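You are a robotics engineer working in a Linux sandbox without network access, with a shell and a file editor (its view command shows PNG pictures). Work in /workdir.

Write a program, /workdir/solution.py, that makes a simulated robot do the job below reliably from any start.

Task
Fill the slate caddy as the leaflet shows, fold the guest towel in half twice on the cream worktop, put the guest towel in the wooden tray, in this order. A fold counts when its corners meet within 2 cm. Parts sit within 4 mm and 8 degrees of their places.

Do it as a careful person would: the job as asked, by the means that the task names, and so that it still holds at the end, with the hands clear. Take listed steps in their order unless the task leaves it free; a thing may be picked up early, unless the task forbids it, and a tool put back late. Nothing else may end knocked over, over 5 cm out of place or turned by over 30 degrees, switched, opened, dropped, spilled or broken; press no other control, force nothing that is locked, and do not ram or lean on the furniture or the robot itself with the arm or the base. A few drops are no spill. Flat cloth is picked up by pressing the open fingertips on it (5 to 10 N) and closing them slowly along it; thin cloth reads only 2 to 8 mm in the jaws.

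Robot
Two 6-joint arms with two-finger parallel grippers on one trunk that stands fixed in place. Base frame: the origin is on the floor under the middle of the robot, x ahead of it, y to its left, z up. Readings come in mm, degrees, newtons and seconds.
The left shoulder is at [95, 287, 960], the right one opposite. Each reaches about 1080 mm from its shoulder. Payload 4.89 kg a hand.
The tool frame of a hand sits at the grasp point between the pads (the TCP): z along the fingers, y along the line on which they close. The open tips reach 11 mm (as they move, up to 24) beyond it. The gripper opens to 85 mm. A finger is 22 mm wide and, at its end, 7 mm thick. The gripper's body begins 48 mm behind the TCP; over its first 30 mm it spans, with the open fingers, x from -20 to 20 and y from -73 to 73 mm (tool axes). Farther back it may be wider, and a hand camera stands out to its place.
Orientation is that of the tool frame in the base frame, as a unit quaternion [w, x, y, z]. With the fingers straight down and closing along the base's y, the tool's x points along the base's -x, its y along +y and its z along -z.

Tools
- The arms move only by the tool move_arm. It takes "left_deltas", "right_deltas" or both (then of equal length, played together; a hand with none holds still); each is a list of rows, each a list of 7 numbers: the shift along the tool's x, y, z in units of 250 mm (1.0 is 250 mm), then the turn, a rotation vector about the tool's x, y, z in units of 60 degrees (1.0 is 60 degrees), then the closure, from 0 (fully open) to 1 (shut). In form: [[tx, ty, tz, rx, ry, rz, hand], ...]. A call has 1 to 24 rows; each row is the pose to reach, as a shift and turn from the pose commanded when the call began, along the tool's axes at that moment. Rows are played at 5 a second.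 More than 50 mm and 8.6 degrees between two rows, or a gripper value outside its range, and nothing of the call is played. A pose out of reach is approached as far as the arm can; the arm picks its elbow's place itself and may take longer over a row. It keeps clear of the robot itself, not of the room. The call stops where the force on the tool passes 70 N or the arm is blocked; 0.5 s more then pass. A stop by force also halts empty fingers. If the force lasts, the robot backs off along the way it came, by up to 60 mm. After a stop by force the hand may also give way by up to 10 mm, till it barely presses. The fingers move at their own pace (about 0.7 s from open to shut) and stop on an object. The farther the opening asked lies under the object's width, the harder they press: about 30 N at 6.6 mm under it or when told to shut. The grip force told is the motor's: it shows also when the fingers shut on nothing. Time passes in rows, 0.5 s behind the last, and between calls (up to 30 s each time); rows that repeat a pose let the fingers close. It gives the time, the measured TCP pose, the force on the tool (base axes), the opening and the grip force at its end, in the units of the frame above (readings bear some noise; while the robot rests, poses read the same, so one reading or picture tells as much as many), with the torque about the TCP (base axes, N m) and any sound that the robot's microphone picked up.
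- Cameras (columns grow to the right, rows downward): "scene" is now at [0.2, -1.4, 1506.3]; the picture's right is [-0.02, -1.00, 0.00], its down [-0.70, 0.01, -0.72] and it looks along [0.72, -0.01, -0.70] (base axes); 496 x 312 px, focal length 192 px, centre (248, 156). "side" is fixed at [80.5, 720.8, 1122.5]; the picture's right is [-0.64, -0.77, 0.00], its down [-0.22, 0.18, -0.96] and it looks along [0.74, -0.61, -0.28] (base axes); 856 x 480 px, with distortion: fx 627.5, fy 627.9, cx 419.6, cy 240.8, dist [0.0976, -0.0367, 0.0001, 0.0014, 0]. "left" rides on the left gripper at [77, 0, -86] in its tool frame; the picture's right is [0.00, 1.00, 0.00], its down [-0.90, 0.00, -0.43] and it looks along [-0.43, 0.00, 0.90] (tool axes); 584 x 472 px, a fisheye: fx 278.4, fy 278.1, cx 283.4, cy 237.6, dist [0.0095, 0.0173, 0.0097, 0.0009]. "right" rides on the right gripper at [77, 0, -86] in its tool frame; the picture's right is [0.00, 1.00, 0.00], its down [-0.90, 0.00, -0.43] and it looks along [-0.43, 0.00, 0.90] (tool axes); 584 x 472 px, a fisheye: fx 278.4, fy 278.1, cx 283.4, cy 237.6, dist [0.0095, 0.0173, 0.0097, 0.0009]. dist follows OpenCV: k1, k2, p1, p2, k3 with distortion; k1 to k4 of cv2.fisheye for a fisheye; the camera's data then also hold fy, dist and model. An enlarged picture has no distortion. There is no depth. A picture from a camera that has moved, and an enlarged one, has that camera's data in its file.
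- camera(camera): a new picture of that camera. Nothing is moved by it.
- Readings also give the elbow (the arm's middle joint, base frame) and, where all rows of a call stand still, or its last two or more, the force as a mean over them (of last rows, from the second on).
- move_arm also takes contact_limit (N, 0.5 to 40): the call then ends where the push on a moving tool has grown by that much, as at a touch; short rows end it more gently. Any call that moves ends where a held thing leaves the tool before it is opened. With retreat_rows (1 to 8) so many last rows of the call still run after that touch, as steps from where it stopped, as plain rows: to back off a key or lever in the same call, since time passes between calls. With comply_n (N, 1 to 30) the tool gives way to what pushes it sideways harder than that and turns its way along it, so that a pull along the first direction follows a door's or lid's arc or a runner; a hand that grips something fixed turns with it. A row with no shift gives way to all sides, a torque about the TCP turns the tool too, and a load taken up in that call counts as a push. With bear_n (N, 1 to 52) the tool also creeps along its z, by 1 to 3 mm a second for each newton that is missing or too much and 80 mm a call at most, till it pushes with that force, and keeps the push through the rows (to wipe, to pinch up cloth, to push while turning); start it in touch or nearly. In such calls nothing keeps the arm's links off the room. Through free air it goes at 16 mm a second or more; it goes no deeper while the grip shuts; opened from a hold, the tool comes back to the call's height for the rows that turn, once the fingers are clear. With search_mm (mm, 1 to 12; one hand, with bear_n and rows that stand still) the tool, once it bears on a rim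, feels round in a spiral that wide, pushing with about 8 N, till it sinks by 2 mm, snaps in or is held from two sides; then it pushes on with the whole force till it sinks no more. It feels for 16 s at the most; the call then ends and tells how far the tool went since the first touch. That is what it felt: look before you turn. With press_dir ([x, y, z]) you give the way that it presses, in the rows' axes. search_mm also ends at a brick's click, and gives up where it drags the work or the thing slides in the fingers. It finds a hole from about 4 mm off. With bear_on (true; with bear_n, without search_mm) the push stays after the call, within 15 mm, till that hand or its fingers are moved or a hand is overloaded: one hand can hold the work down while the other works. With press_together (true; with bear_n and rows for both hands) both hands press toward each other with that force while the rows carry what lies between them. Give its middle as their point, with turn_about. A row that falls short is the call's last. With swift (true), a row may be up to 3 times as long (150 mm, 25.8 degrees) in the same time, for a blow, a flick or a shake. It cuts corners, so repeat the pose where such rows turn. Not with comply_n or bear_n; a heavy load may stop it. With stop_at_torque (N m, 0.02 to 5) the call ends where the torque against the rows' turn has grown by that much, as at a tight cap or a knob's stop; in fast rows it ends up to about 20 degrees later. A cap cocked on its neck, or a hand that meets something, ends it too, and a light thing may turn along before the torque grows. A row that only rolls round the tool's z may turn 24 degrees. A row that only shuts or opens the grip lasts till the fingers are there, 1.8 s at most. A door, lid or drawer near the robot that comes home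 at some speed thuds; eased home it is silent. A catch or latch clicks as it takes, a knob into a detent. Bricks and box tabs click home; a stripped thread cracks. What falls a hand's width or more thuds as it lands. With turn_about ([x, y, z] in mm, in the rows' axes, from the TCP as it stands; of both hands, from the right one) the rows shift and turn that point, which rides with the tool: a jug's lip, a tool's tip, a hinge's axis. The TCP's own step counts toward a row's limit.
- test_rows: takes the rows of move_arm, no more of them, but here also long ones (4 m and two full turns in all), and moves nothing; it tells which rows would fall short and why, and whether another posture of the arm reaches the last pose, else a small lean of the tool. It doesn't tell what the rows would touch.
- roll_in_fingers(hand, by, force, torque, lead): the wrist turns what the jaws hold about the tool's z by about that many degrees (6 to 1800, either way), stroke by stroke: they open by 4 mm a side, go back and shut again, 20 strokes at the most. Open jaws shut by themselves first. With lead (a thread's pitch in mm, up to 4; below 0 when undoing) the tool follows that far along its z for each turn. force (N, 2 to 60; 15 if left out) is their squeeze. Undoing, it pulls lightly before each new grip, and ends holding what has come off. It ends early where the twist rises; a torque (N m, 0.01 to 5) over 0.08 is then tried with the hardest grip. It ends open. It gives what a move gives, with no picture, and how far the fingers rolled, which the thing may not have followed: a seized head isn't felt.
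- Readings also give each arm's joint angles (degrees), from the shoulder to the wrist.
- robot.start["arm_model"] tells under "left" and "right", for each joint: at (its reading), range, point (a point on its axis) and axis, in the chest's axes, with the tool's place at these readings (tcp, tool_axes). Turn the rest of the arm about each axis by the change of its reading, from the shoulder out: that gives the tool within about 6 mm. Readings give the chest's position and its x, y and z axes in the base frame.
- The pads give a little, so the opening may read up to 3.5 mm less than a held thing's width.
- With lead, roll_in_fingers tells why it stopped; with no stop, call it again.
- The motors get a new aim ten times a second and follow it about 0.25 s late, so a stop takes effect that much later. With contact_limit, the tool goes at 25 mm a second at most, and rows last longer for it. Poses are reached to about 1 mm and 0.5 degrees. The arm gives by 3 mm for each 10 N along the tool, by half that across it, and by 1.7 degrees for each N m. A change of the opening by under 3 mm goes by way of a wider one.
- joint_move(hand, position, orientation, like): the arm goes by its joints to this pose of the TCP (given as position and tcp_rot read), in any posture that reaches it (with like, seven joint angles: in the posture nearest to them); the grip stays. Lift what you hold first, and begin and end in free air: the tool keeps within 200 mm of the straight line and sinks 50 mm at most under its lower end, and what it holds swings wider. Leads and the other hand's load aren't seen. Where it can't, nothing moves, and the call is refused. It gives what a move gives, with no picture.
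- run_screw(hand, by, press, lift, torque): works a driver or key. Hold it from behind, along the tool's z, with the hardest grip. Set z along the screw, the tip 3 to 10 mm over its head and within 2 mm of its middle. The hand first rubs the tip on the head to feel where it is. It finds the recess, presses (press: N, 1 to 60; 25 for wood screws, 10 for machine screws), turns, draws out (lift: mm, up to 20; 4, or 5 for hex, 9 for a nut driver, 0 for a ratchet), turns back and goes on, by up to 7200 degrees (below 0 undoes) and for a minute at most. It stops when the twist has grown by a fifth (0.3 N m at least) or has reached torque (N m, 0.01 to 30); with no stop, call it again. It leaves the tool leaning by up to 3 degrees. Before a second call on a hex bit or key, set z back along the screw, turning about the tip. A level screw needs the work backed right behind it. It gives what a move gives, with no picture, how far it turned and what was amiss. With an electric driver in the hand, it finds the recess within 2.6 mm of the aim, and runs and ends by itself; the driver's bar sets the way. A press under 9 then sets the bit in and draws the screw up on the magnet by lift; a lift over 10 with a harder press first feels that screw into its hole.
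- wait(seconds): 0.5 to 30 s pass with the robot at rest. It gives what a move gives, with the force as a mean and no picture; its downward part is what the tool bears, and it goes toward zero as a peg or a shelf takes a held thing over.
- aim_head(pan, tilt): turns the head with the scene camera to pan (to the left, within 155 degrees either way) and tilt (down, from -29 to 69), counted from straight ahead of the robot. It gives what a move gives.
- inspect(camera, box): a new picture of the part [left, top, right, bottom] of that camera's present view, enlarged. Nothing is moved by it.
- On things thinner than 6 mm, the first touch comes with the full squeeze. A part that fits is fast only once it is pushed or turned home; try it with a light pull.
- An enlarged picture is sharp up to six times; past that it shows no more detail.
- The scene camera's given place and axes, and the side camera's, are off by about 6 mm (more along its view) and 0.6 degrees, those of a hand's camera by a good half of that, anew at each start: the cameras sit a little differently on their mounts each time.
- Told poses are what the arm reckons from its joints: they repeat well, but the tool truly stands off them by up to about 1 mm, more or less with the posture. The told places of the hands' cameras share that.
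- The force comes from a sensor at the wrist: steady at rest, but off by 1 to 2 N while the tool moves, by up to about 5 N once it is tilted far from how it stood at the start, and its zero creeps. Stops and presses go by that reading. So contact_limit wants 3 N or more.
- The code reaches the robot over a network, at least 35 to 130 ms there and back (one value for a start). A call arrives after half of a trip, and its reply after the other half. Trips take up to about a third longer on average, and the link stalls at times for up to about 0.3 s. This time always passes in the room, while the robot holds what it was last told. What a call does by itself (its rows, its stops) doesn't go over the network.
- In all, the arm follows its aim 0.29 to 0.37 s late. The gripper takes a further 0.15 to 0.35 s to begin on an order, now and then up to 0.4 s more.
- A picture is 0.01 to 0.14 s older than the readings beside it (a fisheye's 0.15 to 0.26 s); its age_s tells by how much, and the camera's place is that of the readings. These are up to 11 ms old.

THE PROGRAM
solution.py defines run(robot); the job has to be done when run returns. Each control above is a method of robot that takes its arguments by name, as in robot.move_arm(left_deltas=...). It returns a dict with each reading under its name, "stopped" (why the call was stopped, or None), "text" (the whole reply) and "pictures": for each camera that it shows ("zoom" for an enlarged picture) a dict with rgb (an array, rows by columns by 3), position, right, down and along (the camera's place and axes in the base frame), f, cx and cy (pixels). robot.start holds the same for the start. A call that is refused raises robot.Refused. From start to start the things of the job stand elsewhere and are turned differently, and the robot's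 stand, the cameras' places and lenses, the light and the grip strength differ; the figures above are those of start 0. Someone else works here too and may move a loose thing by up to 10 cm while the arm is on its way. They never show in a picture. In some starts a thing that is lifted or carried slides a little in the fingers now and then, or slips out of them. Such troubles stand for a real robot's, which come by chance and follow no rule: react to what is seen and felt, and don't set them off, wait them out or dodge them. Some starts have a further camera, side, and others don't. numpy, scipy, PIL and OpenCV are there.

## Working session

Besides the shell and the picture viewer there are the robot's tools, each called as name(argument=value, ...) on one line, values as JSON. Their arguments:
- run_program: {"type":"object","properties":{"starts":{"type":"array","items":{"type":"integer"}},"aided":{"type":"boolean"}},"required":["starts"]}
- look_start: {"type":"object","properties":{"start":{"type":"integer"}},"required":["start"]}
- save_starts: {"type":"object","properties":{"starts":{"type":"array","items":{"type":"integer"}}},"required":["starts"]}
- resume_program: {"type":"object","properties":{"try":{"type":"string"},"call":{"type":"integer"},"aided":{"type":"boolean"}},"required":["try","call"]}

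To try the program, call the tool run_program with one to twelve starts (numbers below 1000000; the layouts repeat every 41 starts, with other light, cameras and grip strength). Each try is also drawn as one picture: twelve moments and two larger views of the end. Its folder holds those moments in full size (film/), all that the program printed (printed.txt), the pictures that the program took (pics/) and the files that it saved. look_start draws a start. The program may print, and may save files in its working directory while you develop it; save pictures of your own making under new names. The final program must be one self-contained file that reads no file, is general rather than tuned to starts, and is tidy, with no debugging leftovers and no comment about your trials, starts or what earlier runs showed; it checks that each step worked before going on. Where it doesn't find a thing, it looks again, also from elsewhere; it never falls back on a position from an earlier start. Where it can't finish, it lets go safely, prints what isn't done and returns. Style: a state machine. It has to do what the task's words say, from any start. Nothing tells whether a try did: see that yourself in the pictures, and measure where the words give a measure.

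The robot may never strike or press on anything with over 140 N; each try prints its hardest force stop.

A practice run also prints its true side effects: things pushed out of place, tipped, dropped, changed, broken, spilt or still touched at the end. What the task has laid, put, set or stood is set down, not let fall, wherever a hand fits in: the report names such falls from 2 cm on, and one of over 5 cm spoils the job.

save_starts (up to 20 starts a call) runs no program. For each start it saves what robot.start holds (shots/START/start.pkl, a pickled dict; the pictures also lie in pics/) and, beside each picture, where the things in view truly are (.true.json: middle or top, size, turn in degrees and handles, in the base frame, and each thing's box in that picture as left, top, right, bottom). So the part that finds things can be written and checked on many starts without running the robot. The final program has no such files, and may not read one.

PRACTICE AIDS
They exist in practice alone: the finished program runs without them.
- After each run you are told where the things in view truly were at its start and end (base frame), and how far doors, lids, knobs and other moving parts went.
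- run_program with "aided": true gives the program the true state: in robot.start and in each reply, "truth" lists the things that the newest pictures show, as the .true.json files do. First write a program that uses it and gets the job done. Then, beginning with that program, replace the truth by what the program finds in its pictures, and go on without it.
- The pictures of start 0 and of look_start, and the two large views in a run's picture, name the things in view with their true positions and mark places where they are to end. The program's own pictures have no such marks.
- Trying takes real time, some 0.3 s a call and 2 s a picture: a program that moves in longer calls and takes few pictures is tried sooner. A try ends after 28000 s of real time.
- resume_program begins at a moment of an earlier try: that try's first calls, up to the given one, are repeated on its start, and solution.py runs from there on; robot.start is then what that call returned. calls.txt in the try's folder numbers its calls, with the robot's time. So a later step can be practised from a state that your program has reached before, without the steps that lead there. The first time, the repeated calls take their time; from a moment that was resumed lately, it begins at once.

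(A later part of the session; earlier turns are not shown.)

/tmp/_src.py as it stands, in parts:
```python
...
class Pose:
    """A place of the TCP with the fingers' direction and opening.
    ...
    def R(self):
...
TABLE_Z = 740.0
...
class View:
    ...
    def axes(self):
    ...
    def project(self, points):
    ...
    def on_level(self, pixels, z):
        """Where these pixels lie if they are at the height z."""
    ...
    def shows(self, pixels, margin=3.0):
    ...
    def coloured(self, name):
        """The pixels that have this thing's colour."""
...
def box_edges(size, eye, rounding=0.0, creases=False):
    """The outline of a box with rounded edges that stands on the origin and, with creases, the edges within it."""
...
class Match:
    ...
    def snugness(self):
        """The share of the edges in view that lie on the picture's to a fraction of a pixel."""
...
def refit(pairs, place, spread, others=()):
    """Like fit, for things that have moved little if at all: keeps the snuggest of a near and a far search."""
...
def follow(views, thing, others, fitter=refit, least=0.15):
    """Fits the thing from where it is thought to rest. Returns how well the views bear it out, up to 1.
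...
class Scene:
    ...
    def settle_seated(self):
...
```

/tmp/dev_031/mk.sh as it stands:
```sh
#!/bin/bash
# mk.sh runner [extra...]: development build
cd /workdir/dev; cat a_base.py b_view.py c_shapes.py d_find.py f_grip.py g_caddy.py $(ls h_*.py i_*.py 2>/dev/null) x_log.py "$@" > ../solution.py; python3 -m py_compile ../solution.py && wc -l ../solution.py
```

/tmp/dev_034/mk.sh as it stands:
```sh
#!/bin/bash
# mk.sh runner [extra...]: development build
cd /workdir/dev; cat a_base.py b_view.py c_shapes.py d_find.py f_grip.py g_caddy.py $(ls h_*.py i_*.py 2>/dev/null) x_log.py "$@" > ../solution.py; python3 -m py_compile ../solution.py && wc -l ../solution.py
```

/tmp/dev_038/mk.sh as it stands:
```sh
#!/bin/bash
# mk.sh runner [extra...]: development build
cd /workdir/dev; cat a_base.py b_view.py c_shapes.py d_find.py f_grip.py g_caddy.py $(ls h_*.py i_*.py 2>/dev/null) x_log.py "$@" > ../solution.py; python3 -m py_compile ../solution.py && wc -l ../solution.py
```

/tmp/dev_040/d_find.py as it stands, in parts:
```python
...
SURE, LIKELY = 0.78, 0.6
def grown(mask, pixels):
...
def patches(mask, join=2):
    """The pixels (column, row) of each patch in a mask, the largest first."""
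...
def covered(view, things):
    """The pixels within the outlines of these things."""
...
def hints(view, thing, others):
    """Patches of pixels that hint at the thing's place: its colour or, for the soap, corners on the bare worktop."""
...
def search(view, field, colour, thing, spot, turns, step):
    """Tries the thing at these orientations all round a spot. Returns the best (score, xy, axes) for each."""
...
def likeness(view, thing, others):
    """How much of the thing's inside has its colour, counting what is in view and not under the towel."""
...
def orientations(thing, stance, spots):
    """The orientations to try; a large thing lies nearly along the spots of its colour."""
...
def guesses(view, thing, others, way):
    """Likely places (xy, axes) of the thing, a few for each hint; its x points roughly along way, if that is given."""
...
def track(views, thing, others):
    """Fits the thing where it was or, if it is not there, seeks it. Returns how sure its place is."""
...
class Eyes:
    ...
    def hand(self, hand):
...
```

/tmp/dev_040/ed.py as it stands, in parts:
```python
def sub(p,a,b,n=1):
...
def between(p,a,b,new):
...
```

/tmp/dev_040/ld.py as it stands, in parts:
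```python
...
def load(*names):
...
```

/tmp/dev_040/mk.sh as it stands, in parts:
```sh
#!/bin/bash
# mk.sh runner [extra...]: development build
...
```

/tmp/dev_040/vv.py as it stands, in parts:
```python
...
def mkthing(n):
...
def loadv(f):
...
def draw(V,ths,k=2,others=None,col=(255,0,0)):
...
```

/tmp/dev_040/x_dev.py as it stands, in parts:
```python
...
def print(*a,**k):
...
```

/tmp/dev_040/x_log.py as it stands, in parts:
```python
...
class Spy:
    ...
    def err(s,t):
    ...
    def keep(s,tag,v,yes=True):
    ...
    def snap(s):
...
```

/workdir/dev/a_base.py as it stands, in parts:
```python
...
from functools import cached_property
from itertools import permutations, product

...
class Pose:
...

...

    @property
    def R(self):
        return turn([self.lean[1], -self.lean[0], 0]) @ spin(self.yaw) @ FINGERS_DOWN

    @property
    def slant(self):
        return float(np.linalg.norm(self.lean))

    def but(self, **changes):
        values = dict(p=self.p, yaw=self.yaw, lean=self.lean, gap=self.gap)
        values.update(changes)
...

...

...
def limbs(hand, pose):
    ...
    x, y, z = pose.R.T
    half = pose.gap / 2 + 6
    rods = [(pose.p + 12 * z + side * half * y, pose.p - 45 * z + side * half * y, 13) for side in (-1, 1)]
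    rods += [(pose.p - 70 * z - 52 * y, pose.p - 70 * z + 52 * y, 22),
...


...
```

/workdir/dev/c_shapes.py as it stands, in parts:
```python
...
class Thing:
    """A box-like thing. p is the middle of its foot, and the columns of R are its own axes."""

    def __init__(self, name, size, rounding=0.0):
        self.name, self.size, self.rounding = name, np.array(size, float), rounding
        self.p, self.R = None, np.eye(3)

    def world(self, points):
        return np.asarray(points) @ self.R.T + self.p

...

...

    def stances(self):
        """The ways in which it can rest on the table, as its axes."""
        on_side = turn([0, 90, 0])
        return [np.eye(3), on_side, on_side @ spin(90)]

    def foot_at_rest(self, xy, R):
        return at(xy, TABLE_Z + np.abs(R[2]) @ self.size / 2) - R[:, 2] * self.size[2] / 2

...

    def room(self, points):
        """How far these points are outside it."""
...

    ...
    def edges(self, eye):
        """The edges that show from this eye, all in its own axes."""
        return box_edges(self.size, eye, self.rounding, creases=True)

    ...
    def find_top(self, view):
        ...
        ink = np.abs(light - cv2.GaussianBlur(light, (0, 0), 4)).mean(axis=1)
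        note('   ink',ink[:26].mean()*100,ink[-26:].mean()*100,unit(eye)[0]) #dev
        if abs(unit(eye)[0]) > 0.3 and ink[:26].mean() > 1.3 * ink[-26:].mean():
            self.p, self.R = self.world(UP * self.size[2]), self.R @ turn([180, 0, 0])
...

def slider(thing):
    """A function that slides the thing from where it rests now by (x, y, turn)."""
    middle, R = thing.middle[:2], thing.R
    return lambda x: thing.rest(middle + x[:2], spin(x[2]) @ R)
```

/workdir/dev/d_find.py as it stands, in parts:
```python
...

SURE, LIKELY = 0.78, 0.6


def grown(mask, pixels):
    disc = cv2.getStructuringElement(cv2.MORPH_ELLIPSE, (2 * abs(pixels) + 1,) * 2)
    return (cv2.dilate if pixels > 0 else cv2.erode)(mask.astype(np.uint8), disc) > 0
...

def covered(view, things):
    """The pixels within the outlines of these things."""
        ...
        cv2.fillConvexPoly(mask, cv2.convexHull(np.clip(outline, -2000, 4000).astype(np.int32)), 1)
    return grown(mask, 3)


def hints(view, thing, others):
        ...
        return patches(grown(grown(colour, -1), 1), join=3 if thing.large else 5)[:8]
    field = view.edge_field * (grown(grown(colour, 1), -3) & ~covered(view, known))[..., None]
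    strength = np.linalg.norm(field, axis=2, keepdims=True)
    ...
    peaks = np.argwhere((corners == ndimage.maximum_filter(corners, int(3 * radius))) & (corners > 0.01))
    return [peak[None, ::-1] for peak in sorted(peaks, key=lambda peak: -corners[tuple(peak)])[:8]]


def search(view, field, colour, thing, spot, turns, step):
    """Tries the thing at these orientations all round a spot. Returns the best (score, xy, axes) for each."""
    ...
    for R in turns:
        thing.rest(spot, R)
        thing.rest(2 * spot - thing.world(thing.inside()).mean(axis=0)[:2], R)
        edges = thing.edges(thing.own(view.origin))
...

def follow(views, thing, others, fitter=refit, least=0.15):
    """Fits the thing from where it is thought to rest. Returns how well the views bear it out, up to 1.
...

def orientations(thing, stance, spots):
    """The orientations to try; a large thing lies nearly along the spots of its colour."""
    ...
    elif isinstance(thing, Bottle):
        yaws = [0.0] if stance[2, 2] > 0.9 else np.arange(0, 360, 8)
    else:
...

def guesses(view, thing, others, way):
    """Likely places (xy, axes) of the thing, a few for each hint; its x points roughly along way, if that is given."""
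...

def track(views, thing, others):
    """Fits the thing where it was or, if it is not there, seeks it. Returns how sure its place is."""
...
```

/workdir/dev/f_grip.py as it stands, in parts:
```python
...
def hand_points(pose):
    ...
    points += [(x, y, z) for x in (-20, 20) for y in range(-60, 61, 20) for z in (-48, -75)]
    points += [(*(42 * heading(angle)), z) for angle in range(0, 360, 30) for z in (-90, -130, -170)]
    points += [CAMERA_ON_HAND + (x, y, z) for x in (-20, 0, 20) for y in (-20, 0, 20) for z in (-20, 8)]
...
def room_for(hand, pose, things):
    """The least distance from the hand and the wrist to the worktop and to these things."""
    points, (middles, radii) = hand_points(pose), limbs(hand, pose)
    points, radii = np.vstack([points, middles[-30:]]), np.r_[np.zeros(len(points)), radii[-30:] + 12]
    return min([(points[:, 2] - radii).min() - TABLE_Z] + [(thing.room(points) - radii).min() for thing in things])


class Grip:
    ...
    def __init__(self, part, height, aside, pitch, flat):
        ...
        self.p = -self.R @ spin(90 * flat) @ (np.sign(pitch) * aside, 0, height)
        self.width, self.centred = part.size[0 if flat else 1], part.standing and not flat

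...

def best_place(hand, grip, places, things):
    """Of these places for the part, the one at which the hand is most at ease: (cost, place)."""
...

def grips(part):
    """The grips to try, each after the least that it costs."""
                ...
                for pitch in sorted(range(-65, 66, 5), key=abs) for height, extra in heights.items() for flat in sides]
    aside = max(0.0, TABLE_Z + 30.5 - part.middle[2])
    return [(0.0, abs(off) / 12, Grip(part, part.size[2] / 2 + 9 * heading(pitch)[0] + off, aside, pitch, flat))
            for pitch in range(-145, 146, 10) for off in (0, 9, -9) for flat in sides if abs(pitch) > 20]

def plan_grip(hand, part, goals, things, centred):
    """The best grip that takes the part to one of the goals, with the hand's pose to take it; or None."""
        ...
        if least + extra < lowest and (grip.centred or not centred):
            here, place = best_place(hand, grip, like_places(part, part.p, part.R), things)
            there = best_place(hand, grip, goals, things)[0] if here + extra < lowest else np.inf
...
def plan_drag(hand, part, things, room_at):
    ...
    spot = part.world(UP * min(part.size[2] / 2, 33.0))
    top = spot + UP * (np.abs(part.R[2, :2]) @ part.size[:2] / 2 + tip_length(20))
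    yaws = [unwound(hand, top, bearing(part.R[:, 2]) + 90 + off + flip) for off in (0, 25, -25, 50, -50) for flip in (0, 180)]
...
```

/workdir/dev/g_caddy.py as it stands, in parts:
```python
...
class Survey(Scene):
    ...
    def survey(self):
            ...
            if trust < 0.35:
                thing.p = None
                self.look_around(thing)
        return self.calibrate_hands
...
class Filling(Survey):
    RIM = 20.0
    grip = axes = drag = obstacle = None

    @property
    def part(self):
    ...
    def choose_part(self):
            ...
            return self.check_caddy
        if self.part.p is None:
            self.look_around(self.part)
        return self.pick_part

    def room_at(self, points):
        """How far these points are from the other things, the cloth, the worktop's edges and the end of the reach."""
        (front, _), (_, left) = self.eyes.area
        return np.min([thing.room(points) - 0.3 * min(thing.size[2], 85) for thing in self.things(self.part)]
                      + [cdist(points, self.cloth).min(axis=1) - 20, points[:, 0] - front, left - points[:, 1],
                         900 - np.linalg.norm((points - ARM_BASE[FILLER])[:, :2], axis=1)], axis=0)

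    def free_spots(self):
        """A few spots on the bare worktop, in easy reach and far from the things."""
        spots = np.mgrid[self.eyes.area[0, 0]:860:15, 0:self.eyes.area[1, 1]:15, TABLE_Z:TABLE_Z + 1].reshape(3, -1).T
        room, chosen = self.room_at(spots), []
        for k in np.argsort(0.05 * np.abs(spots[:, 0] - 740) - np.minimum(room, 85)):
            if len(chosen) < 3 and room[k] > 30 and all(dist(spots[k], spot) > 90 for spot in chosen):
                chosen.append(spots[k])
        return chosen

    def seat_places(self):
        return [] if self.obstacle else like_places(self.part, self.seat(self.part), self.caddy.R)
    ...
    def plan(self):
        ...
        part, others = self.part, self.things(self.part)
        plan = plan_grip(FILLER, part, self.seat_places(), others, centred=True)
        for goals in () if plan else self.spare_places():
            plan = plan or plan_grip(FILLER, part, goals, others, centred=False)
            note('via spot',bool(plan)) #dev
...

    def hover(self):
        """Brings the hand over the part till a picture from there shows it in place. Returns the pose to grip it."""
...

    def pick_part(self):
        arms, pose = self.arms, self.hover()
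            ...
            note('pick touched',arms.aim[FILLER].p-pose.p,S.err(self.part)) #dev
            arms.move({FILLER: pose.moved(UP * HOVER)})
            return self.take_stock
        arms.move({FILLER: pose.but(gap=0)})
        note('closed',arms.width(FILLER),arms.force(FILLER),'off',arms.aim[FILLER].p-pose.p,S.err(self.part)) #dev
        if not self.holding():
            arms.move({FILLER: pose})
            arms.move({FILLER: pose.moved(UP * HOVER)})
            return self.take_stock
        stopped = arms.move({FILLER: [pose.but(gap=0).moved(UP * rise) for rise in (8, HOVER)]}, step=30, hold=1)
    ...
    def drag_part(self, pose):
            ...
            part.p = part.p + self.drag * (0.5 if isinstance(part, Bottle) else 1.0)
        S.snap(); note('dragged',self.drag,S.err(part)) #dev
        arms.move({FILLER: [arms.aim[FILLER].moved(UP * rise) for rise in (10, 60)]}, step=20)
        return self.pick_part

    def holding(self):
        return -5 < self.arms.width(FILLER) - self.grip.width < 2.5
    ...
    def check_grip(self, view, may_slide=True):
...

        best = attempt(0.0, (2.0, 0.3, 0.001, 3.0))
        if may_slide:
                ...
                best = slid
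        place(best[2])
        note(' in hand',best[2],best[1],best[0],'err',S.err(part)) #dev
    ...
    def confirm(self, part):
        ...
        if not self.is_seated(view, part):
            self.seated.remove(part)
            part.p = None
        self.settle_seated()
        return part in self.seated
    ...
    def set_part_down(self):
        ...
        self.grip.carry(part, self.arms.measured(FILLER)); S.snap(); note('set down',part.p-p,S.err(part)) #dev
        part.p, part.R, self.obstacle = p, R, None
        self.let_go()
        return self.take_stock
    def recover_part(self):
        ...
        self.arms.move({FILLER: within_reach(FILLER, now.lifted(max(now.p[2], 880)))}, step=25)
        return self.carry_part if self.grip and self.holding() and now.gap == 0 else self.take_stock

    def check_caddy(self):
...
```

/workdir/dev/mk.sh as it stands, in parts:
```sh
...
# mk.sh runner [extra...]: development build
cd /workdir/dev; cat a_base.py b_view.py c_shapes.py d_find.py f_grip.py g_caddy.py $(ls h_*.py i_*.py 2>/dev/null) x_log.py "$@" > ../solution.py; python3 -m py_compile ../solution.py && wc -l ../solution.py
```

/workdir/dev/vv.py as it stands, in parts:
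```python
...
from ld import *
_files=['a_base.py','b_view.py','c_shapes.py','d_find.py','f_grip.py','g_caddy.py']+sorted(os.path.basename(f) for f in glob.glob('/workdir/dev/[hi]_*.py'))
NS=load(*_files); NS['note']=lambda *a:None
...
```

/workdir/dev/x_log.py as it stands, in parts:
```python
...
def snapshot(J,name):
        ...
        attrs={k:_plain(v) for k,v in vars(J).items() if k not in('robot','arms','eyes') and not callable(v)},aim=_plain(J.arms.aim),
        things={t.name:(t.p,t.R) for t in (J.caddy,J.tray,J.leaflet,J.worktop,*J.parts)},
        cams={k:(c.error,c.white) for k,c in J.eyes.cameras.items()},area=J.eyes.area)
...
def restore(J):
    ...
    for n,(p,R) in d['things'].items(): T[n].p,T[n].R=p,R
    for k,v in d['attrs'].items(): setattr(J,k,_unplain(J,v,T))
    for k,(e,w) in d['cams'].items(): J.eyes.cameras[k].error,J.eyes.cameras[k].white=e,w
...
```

View /workdir/out/m.png

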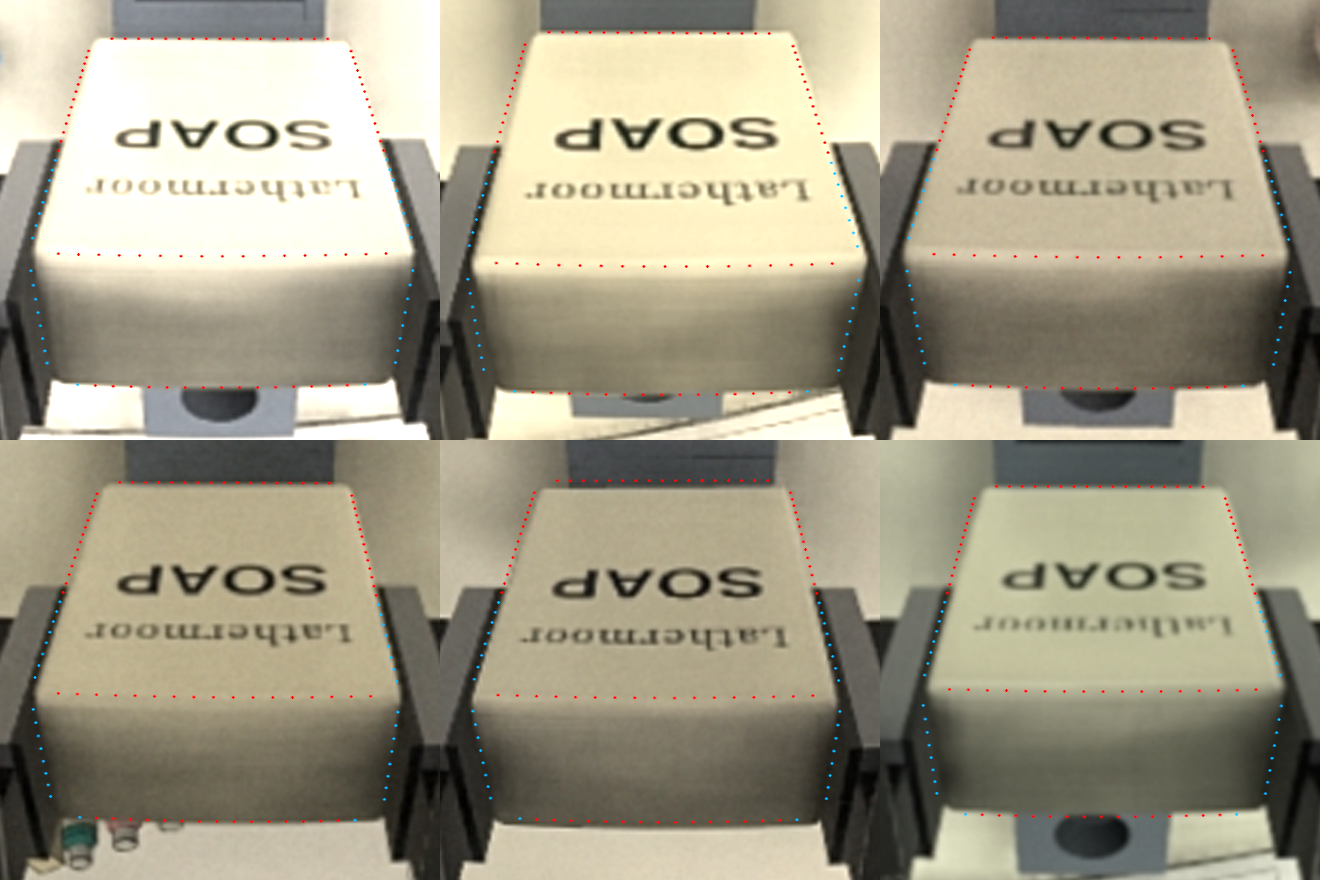

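```bash
cd /workdir; cat > /tmp/sp.py <<'E'
from vv import *
rows={}
for dd in sorted(glob.glob('/workdir/runs/04[01]_start*')+glob.glob('/workdir/runs/034_start*')):
  for name in ('soap','dental kit'):
    fs=[f for f in sorted(glob.glob(dd+'/v*.pkl'))[:14] if pickle.load(open(f,'rb'))['tag']=='insert '+name][:2]
    if len(fs)<2: continue
    v,T,d=loadv(fs[0]); t=T[name]; H=Pose(**d['aim']['left']); gp,gR=(t.p-H.p)@H.R,H.R.T@t.R
    v,T,d=loadv(fs[1]); t=T[name]; H=Pose(**d['aim']['left']); p0,R0=H.p+H.R@gp,H.R@gR
    tr=np.array(d['truth'][{'soap':'guest soap'}.get(name,name)]['centre']); c=T['caddy']; follow([v],c,[t],least=0.1)
    ax=R0[:,0]*np.sign((v.origin-p0)@R0[:,0]); ce=(c.middle-d['truth']['slate caddy']['centre'])@ax
    t.p,t.R=p0,R0
    if abs((t.middle-tr)[2])>2.5: continue
    rows.setdefault((name,'hover only'),[]).append([(t.middle-tr)@ax-ce,0,0])
    for cr,rd,zs in [(1,t.rounding,.001),(0,t.rounding,.001),(0,t.rounding,1.0),(0,t.rounding+1,.001),(0,t.rounding+1,1.0)]:
        t.edges=lambda eye:box_edges(t.size,eye,rd,creases=cr)
        def place(x): t.p=p0+R0@x
        x,(m,)=refit([(v,t)],place,(2,0.3,zs),list(T.values()))
        rows.setdefault((name,cr,rd,zs),[]).append([(t.middle-tr)@ax-ce,x[2],m.snugness()])
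for k,r in rows.items():
    r=np.array(r); print(k,len(r),'rel err,dz,snug',r.mean(0).round(2),r.std(0).round(2))
E
dev/py /tmp/sp.py
```

```text
('soap', 'hover only') 24 rel err,dz,snug [-0.15  0.    0.  ] [0.8 0.  0. ]
('soap', 1, 1.5, 0.001) 24 rel err,dz,snug [-0.5   0.    0.63] [0.69 0.   0.11]
('soap', 0, 1.5, 0.001) 24 rel err,dz,snug [-0.28  0.    0.8 ] [0.47 0.   0.07]
('soap', 0, 1.5, 1.0) 24 rel err,dz,snug [-0.24  0.06  0.83] [0.39 0.32 0.07]
('soap', 0, 2.5, 0.001) 24 rel err,dz,snug [-0.19  0.    0.63] [0.62 0.   0.08]
('soap', 0, 2.5, 1.0) 24 rel err,dz,snug [0.2  0.86 0.78] [0.56 0.4  0.08]
('dental kit', 'hover only') 27 rel err,dz,snug [0.16 0.   0.  ] [0.54 0.   0.  ]
('dental kit', 1, 0.5, 0.001) 27 rel err,dz,snug [-0.65  0.    0.64] [0.68 0.   0.1 ]
('dental kit', 0, 0.5, 0.001) 27 rel err,dz,snug [-0.29 -0.    0.68] [0.56 0.   0.1 ]
('dental kit', 0, 0.5, 1.0) 27 rel err,dz,snug [-0.08  0.09  0.76] [0.43 0.49 0.05]
('dental kit', 0, 1.5, 0.001) 27 rel err,dz,snug [-0.72  0.    0.61] [0.72 0.   0.09]
('dental kit', 0, 1.5, 1.0) 27 rel err,dz,snug [0.4  0.81 0.74] [0.59 0.45 0.06]
```

```bash
cd /workdir/dev; python3 - <<'E'
from ed import *
# in-hand fit
sub('c_shapes.py','''        """The edges that show from this eye, all in its own axes."""
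        return box_edges(self.size, eye, self.rounding, creases=True)''','''        """The edges that show from this eye, all in its own axes; from close by, only the outline is sharp."""
        return box_edges(self.size, eye, self.rounding, creases=dist(eye, UP * self.size[2] / 2) > 160)''')
between('g_caddy.py',"        best = attempt(0.0,","        place(best[2])",'''        best = attempt(0.0, (2.0, 0.3, 0.8 if may_slide else 0.001, 0.001))
        slides, spread = ((0.0, -3.0, -8.0, -15.0), 4.0) if may_slide else ((0.0,), 0.001)
        moved = max((attempt(slide, (3.0, 0.5, spread, 6.0)) for slide in slides), key=lambda found: found[0])
        if (moved[2][2] < -2.0 or abs(moved[2][3]) > 4) and moved[0] > best[0] + 0.1:
            best = moved if abs(moved[2][3]) > 3 else attempt(moved[2][2], (2.0, 0.3, 1.5, 0.001))
''')
# hand model
between('f_grip.py',"    half = pose.gap / 2\n","    points += [(*(42",'''    half, tip = pose.gap / 2, tip_length(pose.gap)
    points = [(a * wide, side * (half + b * thick), tip - back)
              for back, wide, thick in ((0, 11, 7), (13, 11, 8), (26, 11, 10), (37, 11, 17), (45, 14, 25), (54, 14, 32))
              for a in (-1, 0, 1) for b in (0, 0.5, 1) for side in (-1, 1)]
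    points += [(x, y * wide, z) for x in (-18, 18) for y in np.linspace(-1, 1, 7)
               for z, wide in ((-48, half + 33), (-65, half / 2 + 50), (-88, 67))]
''')
between('f_grip.py',"def best_place(","def grips(",'''def best_place(hand, grip, places, things, margin=2.0):
    """Of these places for the part, the one at which the hand is most at ease: (cost, place)."""
    best = (np.inf, None)
    for place in places:
        pose = grip.hand_pose(hand, *place)
        cost = pose.slant / 8 + (abs(pose.yaw - outward(hand, pose.p)) / 100) ** 2
        way = [pose.moved(UP * rise) for rise in (0, 15, 35, HOVER)]
        if (cost < best[0] and abs(pose.R[2, 1]) < 0.6 and pose.slant < 66 and reachable(hand, *way)
                and hand_points(pose)[:, 2].min() > TABLE_Z + 4):
            room = min(room_for(hand, step, things) for step in way[:3])
            cost += max(0.0, 9 - room) ** 2 / 8
            if room > margin and cost < best[0]:
                best = (cost, place)
    return best


''')
sub('f_grip.py','''    """The least distance from the hand and the wrist to the worktop and to these things."""
    points, (middles, radii) = hand_points(pose), limbs(hand, pose)
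    points, radii = np.vstack([points, middles[-30:]]), np.r_[np.zeros(len(points)), radii[-30:] + 12]
    return min([(points[:, 2] - radii).min() - TABLE_Z] + [(thing.room(points) - radii).min() for thing in things])
''','''    """The least distance from the hand and the wrist to these things."""
    points, (middles, radii) = hand_points(pose), limbs(hand, pose)
    points, radii = np.vstack([points, middles[-30:]]), np.r_[np.zeros(len(points)), radii[-30:] + 12]
    return min((thing.room(points) - radii).min() for thing in things)
''')
sub('f_grip.py',"part.size[0 if flat else 1], part.standing and not flat","part.size[0 if flat else 1], part.R[2, 2] > 0.9999 and not flat")
sub('f_grip.py',"    aside = max(0.0, TABLE_Z + 30.5 - part.middle[2])\n","    aside = 30.5 - part.half_thickness\n")
sub('f_grip.py',"UP * (np.abs(part.R[2, :2]) @ part.size[:2] / 2 + tip_length(20))","UP * (part.half_thickness + tip_length(20))")
sub('f_grip.py',"def plan_grip(hand, part, goals, things, centred):","def plan_grip(hand, part, goals, things, margin, centred):")
sub('f_grip.py',"like_places(part, part.p, part.R), things)","like_places(part, part.p, part.R), things, margin)")
sub('g_caddy.py',"self.seat_places(), others, centred=True)","self.seat_places(), others, self.margin, centred=True)")
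sub('g_caddy.py',"goals, others, centred=False)","goals, others, self.margin, centred=False)")
sub('g_caddy.py',"    grip = axes = drag = obstacle = None\n","    grip = axes = drag = obstacle = None\n    margin = 2.0\n")
between('g_caddy.py',"    def hover(self):","    def pick_part(self):",'''    def keep_plan(self, pose):
        """The hand's pose near this one with the chosen grip where the part is now; None if it has no room there."""
        part = self.part
        places = [place for place in like_places(part, part.p, part.R)
                  if np.abs(self.grip.hand_pose(FILLER, *place).R - pose.R).max() < 0.3]
        _, place = best_place(FILLER, self.grip, places, self.things(part), self.margin - 1)
        return place and self.grip.hand_pose(FILLER, *place)

    def hover(self):
        """Brings the hand over the part till a picture from there shows it in place. Returns the pose to grip it."""
        part, pose = self.part, self.plan()
        for _ in range(4):
            self.travel({FILLER: pose.moved(UP * HOVER)})
            view, planned = self.eyes.hand(FILLER), pose
            trust = track([view], part, self.things())
            note('hover',trust,S.err(part)); S.keep('hover '+part.name,view,trust<0.85 or not part.standing) #dev
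            if trust < LIKELY:
                break
            part.find_top(view)
            pose = (self.grip and self.keep_plan(planned)) or self.plan()
            if dist(pose.p, planned.p) < 10 and abs(pose.yaw - planned.yaw) < 35:
                return pose
        part.p = None
        return None

''')
sub('g_caddy.py','''            arms.move({FILLER: pose.moved(UP * HOVER)})
            return self.take_stock
        arms.move({FILLER: pose.but(gap=0)})''','''            arms.move({FILLER: pose.moved(UP * HOVER)})
            self.margin, self.part.upset = min(self.margin + 3, 8), True
            return self.take_stock
        self.margin = 2.0
        arms.move({FILLER: pose.but(gap=0)})''')
sub('g_caddy.py','''            arms.move({FILLER: pose})
            arms.move({FILLER: pose.moved(UP * HOVER)})
            return self.take_stock''','''            arms.move({FILLER: pose})
            arms.move({FILLER: pose.moved(UP * HOVER)})
            return self.recover_part''')
sub('g_caddy.py','''        if self.part.p is None:
            self.look_around(self.part)
        return self.pick_part
''','''        if self.part.p is None:
            self.look_around(self.part)
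        return self.inspect_part if self.part.upset else self.pick_part

    def inspect_part(self):
        """Measures a part that may have fallen onto something from two sides."""
        part, views = self.part, []
        for yaw in (-50, 50):
            above = at(part.middle, 905)
            self.travel({FILLER: within_reach(FILLER, Pose(above, outward(FILLER, above) + yaw))}, z=905)
            views.append(self.eyes.hand(FILLER))
            S.keep('inspect '+part.name,views[-1]) #dev
        trust = find(views, part, self.things())
        note('inspect',trust,S.err(part),'tilt',np.degrees(np.arccos(part.R[2,2])),'z',part.middle[2]) #dev
        if trust < LIKELY:
            self.look_around(part)
            return self.inspect_part
        for view in views:
            part.find_top(view)
        return self.pick_part
''')
sub('g_caddy.py',"        thing.p = None\n        raise Trouble(f\"the {thing.name} is nowhere","        thing.p, thing.upset = None, not thing.large\n        raise Trouble(f\"the {thing.name} is nowhere")
sub('g_caddy.py',"            self.seated.remove(part)\n            part.p = None\n","            self.seated.remove(part)\n            part.upset = True\n")
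sub('g_caddy.py',"        part.p, part.R, self.obstacle = p, R, None\n","        part.p, part.R, part.upset, self.obstacle = p, R, False, None\n")
sub('g_caddy.py',"        return self.carry_part if self.grip and self.holding() and now.gap == 0 else self.take_stock\n",'''        if self.grip and self.holding() and now.gap == 0:
            return self.carry_part
        self.part.upset = True
        return self.take_stock
''')
sub('g_caddy.py',"        S.snap(); note('dragged'","        S.snap(); note('dragged'")
sub('g_caddy.py',"step=20)\n        return self.pick_part\n\n    def holding","step=20)\n        return self.pick_part\n\n    def holding")
# things
sub('c_shapes.py',"        self.p, self.R = None, np.eye(3)\n","        self.p, self.R = None, np.eye(3)\n        self.upset = False\n")
sub('c_shapes.py','''    """A box-like thing. p is the middle of its foot, and the columns of R are its own axes."""''','''    """A box-like thing. p is the middle of its foot, and the columns of R are its own axes.

    One that is upset may lie on something else or lean against it.
    """''')
sub('c_shapes.py','''    def stances(self):
        """The ways in which it can rest''','''    @property
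    def half_thickness(self):
        """How far its upper side is over its axis when it lies."""
        return np.abs(self.R[2, :2]) @ self.size[:2] / 2

    def stances(self):
        """The ways in which it can rest''')
between('c_shapes.py',"    def foot_at_rest(","    def room(self, points):",'''    def foot_at_rest(self, xy, R, lift=0.0):
        return at(xy, TABLE_Z + lift + np.abs(R[2]) @ self.size / 2) - R[:, 2] * self.size[2] / 2

    def rest(self, xy, R, lift=0.0):
        """Puts it on the table, or so far above, with these axes and its middle over xy."""
        self.p, self.R = self.foot_at_rest(xy, R, lift), R

''')
sub('c_shapes.py',"        if abs(unit(eye)[0]) > 0.3 and ink","        if not self.standing and abs(unit(eye)[0]) > 0.3 and ink")
sub('c_shapes.py',"        note('   ink',ink[:26].mean()*100,ink[-26:].mean()*100,unit(eye)[0]) #dev\n","        self.standing or note('   ink',ink[:26].mean()*100,ink[-26:].mean()*100,unit(eye)[0]) #dev\n")
sub('c_shapes.py','''    def stances(self):
        return super().stances()[:2]
''','''    @property
    def half_thickness(self):
        return self.RADIUS

    def stances(self):
        return super().stances()[:2]

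    def find_top(self, view):
        """A bottle's shape tells its top."""
''')
between('c_shapes.py',"def slider(thing):",None,'''def slider(thing):
    """A function that slides the thing from where it is now by (x, y, turn); three more numbers lift and tilt it."""
    middle, R = thing.middle, thing.R

    def slide(values):
        x, y, yaw, z, *tilt = np.r_[values, 0, 0, 0][:6]
        thing.R = turn([*tilt, 0]) @ spin(yaw) @ R
        thing.p = middle + (x, y, z) - thing.R[:, 2] * thing.size[2] / 2

    return slide
''')
# finding
sub('d_find.py','''    field = view.edge_field * (grown''','''    on_caddy = covered(view, [other for other in known if isinstance(other, Caddy)], -3) & thing.upset
    field = view.edge_field * (grown''')
sub('d_find.py','''    return [peak[None, ::-1] for peak in sorted(peaks, key=lambda peak: -corners[tuple(peak)])[:8]]''','''    peaks = sorted(peaks, key=lambda peak: -corners[tuple(peak)])[:8]
    return patches(grown(colour & on_caddy, -2))[:2] + [peak[None, ::-1] for peak in peaks]''')
sub('d_find.py',"def covered(view, things):","def covered(view, things, margin=3):")
sub('d_find.py',"    return grown(mask, 3)\n","    return grown(mask, margin)\n")
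sub('d_find.py',"def search(view, field, colour, thing, spot, turns, step):","def search(view, field, colour, thing, spot, turns, lift, step):")
sub('d_find.py','''        thing.rest(spot, R)
        thing.rest(2 * spot - thing.world(thing.inside()).mean(axis=0)[:2], R)''','''        thing.rest(spot, R)
        thing.rest(2 * spot - thing.world(thing.inside()).mean(axis=0)[:2], R, lift)''')
between('d_find.py',"def follow(","def orientations(",'''def follow(views, thing, others, fitter=refit, least=0.15, free=False):
    """Fits the thing from where it is thought to be. Returns how well the views bear it out, up to 1.

    The mark is lowered where less than the share least of the thing is in view, or where it is sunk in another.
    A free thing may also rise and tilt.
    """
    twist = 1e-3 if isinstance(thing, Bottle) and thing.standing else 5.0
    spread = (5.0, 5.0, twist) + (5.0, 7.0, 7.0) * free
    _, matches = fitter([(view, thing) for view in views], slider(thing), spread, others=others)
    shares = np.array([match.share_in_view for match in matches])
    marks = [match.support() * min(1.0, 0.2 + likeness(match.view, thing, others) / 0.4) for match in matches]
    sunk = thing.upset and any(other.room(thing.middle) < 0 for other in others if other is not thing)
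    return float(shares @ marks / max(shares.sum(), least)) * (0.5 if sunk else 1.0)


''')
between('d_find.py',"def guesses(","def track(",'''def guesses(view, thing, others, way, stances):
    """Likely places (xy, axes, lift) of the thing, a few for each hint; its x points roughly along way, if given."""
    colour = view.coloured(thing.name).astype(np.float32)
    clues = hints(view, thing, others)
    if thing.p is not None and view.shows(view.project(thing.middle)):
        clues.insert(0, view.project(thing.world(thing.inside())))
    for pixels in clues:
        found = []
        for stance, lift in stances:
            thing.rest((0, 0), stance, lift)
            level = thing.world(thing.inside())[:, 2].mean()
            spots = view.on_level(pixels, level)[:, :2].astype(np.float32)
            spot = np.array(cv2.minAreaRect(spots)[0])
            grain = view.grain(at(spot, level))
            step = max(2.5, 1.5 * grain)
            field = cv2.GaussianBlur(view.edge_field, (0, 0), 0.3 * step / grain)
            turns = [R for R in orientations(thing, stance, spots) if way is None or R[:, 0] @ way > 0]
            best = search(view, field, colour, thing, spot, turns, lift, step)
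            found += [(xy, R, lift) for score, xy, R in best[:12 if thing.large else 4] if score > 0.15]
        yield found


def find(views, thing, others, way=None):
    """Seeks the thing all over the views and leaves it at the best place. Returns how sure that is, up to 1."""
    best, sure = (0.0, thing.p, thing.R), 0.0
    for view, free in product(views, (False, True)[:1 + thing.upset]):
        if free and sure > 0.88:
            continue
        _, thing.p, thing.R = best
        stances = [(turn([0, tilt, 0]) @ stance, lift)
                   for tilt, lift in (PERCHES if free else [(0, 0)]) for stance in thing.stances()]
        for places in islice(guesses(view, thing, others, way, stances), 4 if free else None):
            for place in places:
                thing.rest(*place)
                trust = follow(views, thing, others, fit, least=0.5, free=free)
                merit = trust * (1.0 if thing.standing or thing.upset else 0.85) - 0.06 * free
                if merit > best[0]:
                    best, sure = (merit, thing.p, thing.R), trust
            if sure > 0.85:
                break
    _, thing.p, thing.R = best
    return sure


''')
sub('d_find.py',"SURE, LIKELY = 0.78, 0.6\n","SURE, LIKELY = 0.78, 0.6\n\n# The tilts, and the heights over the worktop, from which a part that may have fallen onto something is sought.\nPERCHES = ((0, 26), (0, 8), (25, 5), (-25, 5))\n")
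sub('d_find.py',"[0.0] if stance[2, 2] > 0.9 else","[0.0] if stance[2, 2] > 0.99 else")
sub('a_base.py','import permutations, product','import islice, permutations, product')
sub('x_log.py',"things={t.name:(t.p,t.R) for t in (J.caddy,J.tray,J.leaflet,J.worktop,*J.parts)},","things={t.name:(t.p,t.R) for t in (J.caddy,J.tray,J.leaflet,J.worktop,*J.parts)},upset=[t.name for t in J.parts if t.upset],")
sub('x_log.py',"    for k,v in d['attrs'].items(): setattr","    for n in d.get('upset',[]): T[n].upset=True\n    for k,v in d['attrs'].items(): setattr")
E
cat > /tmp/pe.py <<'E'
from vv import *
ims=[]
for s,name,n0 in ((0,'dental kit',33),(13,'shower gel',90),(2,'dental kit',33),(2,'soap',152),(20,'shower gel',116),(5,'shower gel',112)):
    fs=sorted(glob.glob(f'/workdir/runs/041_start{s}/v*.pkl')); row=[]
    for tags in (('stock',),('hover '+name,'around '+name)):
        f=[f for f in fs if (lambda d:d['tag'] in tags and d['n']>n0)(pickle.load(open(f,'rb')))][:2]
        if not f: row.append(np.zeros((220,220,3),np.uint8)); continue
        f=f[1 if s==5 and len(tags)==2 else 0]
        v,T,d=loadv(f); t=T.get(name) or mkthing(name); t.upset=True; tr=d['truth'].get({'soap':'guest soap'}.get(name,name)) or d['truth']['mini '+name]
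        if 'stock' in tags: t.p=None
        t0=time.time(); k=find([v],t,list(T.values())); print(s,name,d['tag'],round(k,2),t.p is not None and (t.middle-tr['centre']).round(1),'tilt',np.degrees(np.arccos(t.R[2,2])).round(),tr['tilt'],round(time.time()-t0,1))
        z=3 if 'stock' in tags else 1
        im=np.pad(draw(v,[t],k=z),((110,110),(110,110),(0,0))); u=((v.project(np.array(tr['centre']))+0.5)*z).astype(int); row.append(im[u[1]:u[1]+220,u[0]:u[0]+220])
    ims.append(np.vstack(row))
cv2.imwrite('/workdir/out/m.png',np.hstack(ims)[...,::-1])
E
./py /tmp/pe.py
```

```text
0 dental kit stock 0.95 [ 66.7  26.5 -59. ] tilt 90.0 0 0.6
0 dental kit hover dental kit 0.95 [-0.2  0.7 -0.2] tilt 0.0 0 5.2
13 shower gel stock 0.85 [-5.5 -5.5  9.6] tilt 118.0 72 3.1
2 dental kit stock 0.95 [ 1.  -0.8 -0.7] tilt 90.0 90 3.5
2 dental kit hover dental kit 0.96 [ 0.7 -0.9 -0.5] tilt 89.0 90 4.9
2 soap stock 0.92 [ 28.6   8.8 -26. ] tilt 0.0 0 0.7
2 soap hover soap 1.0 [ 1.   0.2 -0.5] tilt 2.0 0 12.0
20 shower gel stock 0.82 [ 30.7   9.3 -25.5] tilt 0.0 0 9.1
20 shower gel hover shower gel 0.9 [ 11.9  -5.7 -25.5] tilt 0.0 0 0.6
5 shower gel stock 0.93 [ 2.2  1.5 -0.6] tilt 94.0 90 7.2
5 shower gel around shower gel 0.87 [0.4 0.6 1.9] tilt 93.0 90 4.7
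```

View /workdir/out/m.png

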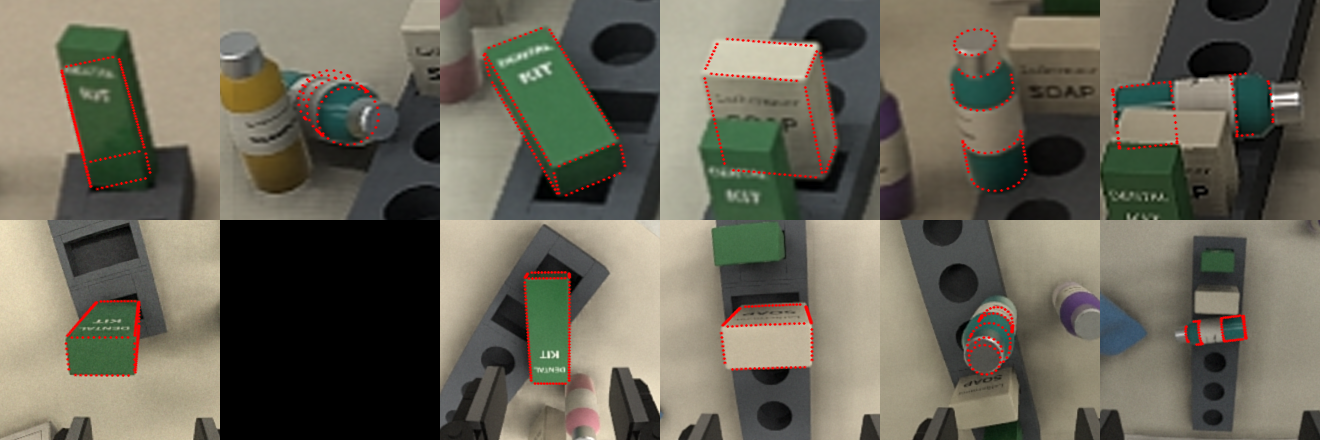

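```bash
cd /workdir/dev; cat > /tmp/tn.py <<'E'
import sys; sys.path.insert(0,'/tmp')
from tp import *
def lay(s):
    try: J=scene(s)
    except KeyError: return s,[]
    out=[]
    for i in range(6):
        J.seated=J.parts[:i]; J.settle_seated(); p=J.part
        try: pose=J.plan(); ok=J.grip and J.grip.centred and best_place('left',J.grip,J.seat_places(),J.things(p))[1]
        except Trouble: out.append('FAIL '+p.name); J.obstacle=None; continue
        r=room_for('left',pose,J.things(p))
        if not ok or r<4 or pose.slant>36: out.append(f"{p.name} {'direct' if ok else 'via' if J.grip else 'drag'} room {r:.1f} slant {pose.slant:.0f}")
    return s,out
if __name__=='__main__':
    for s,o in mp.Pool(2).map(lay,range(41)):
        if o: print(s,o)
E
time OMP_NUM_THREADS=1 ./py /tmp/tn.py; ./mk.sh r_drop.py
```

```text
1 ['soap direct room 4.4 slant 50']
2 ['soap via room 26.1 slant 0']
16 ['dental kit via room 19.7 slant 0']
17 ['dental kit direct room 2.3 slant 20']
22 ['soap direct room 3.0 slant 30']
36 ['dental kit via room 87.1 slant 5']
2675 ../solution.py
real	0m11.574s
user	0m21.079s
sys	0m0.068s
```

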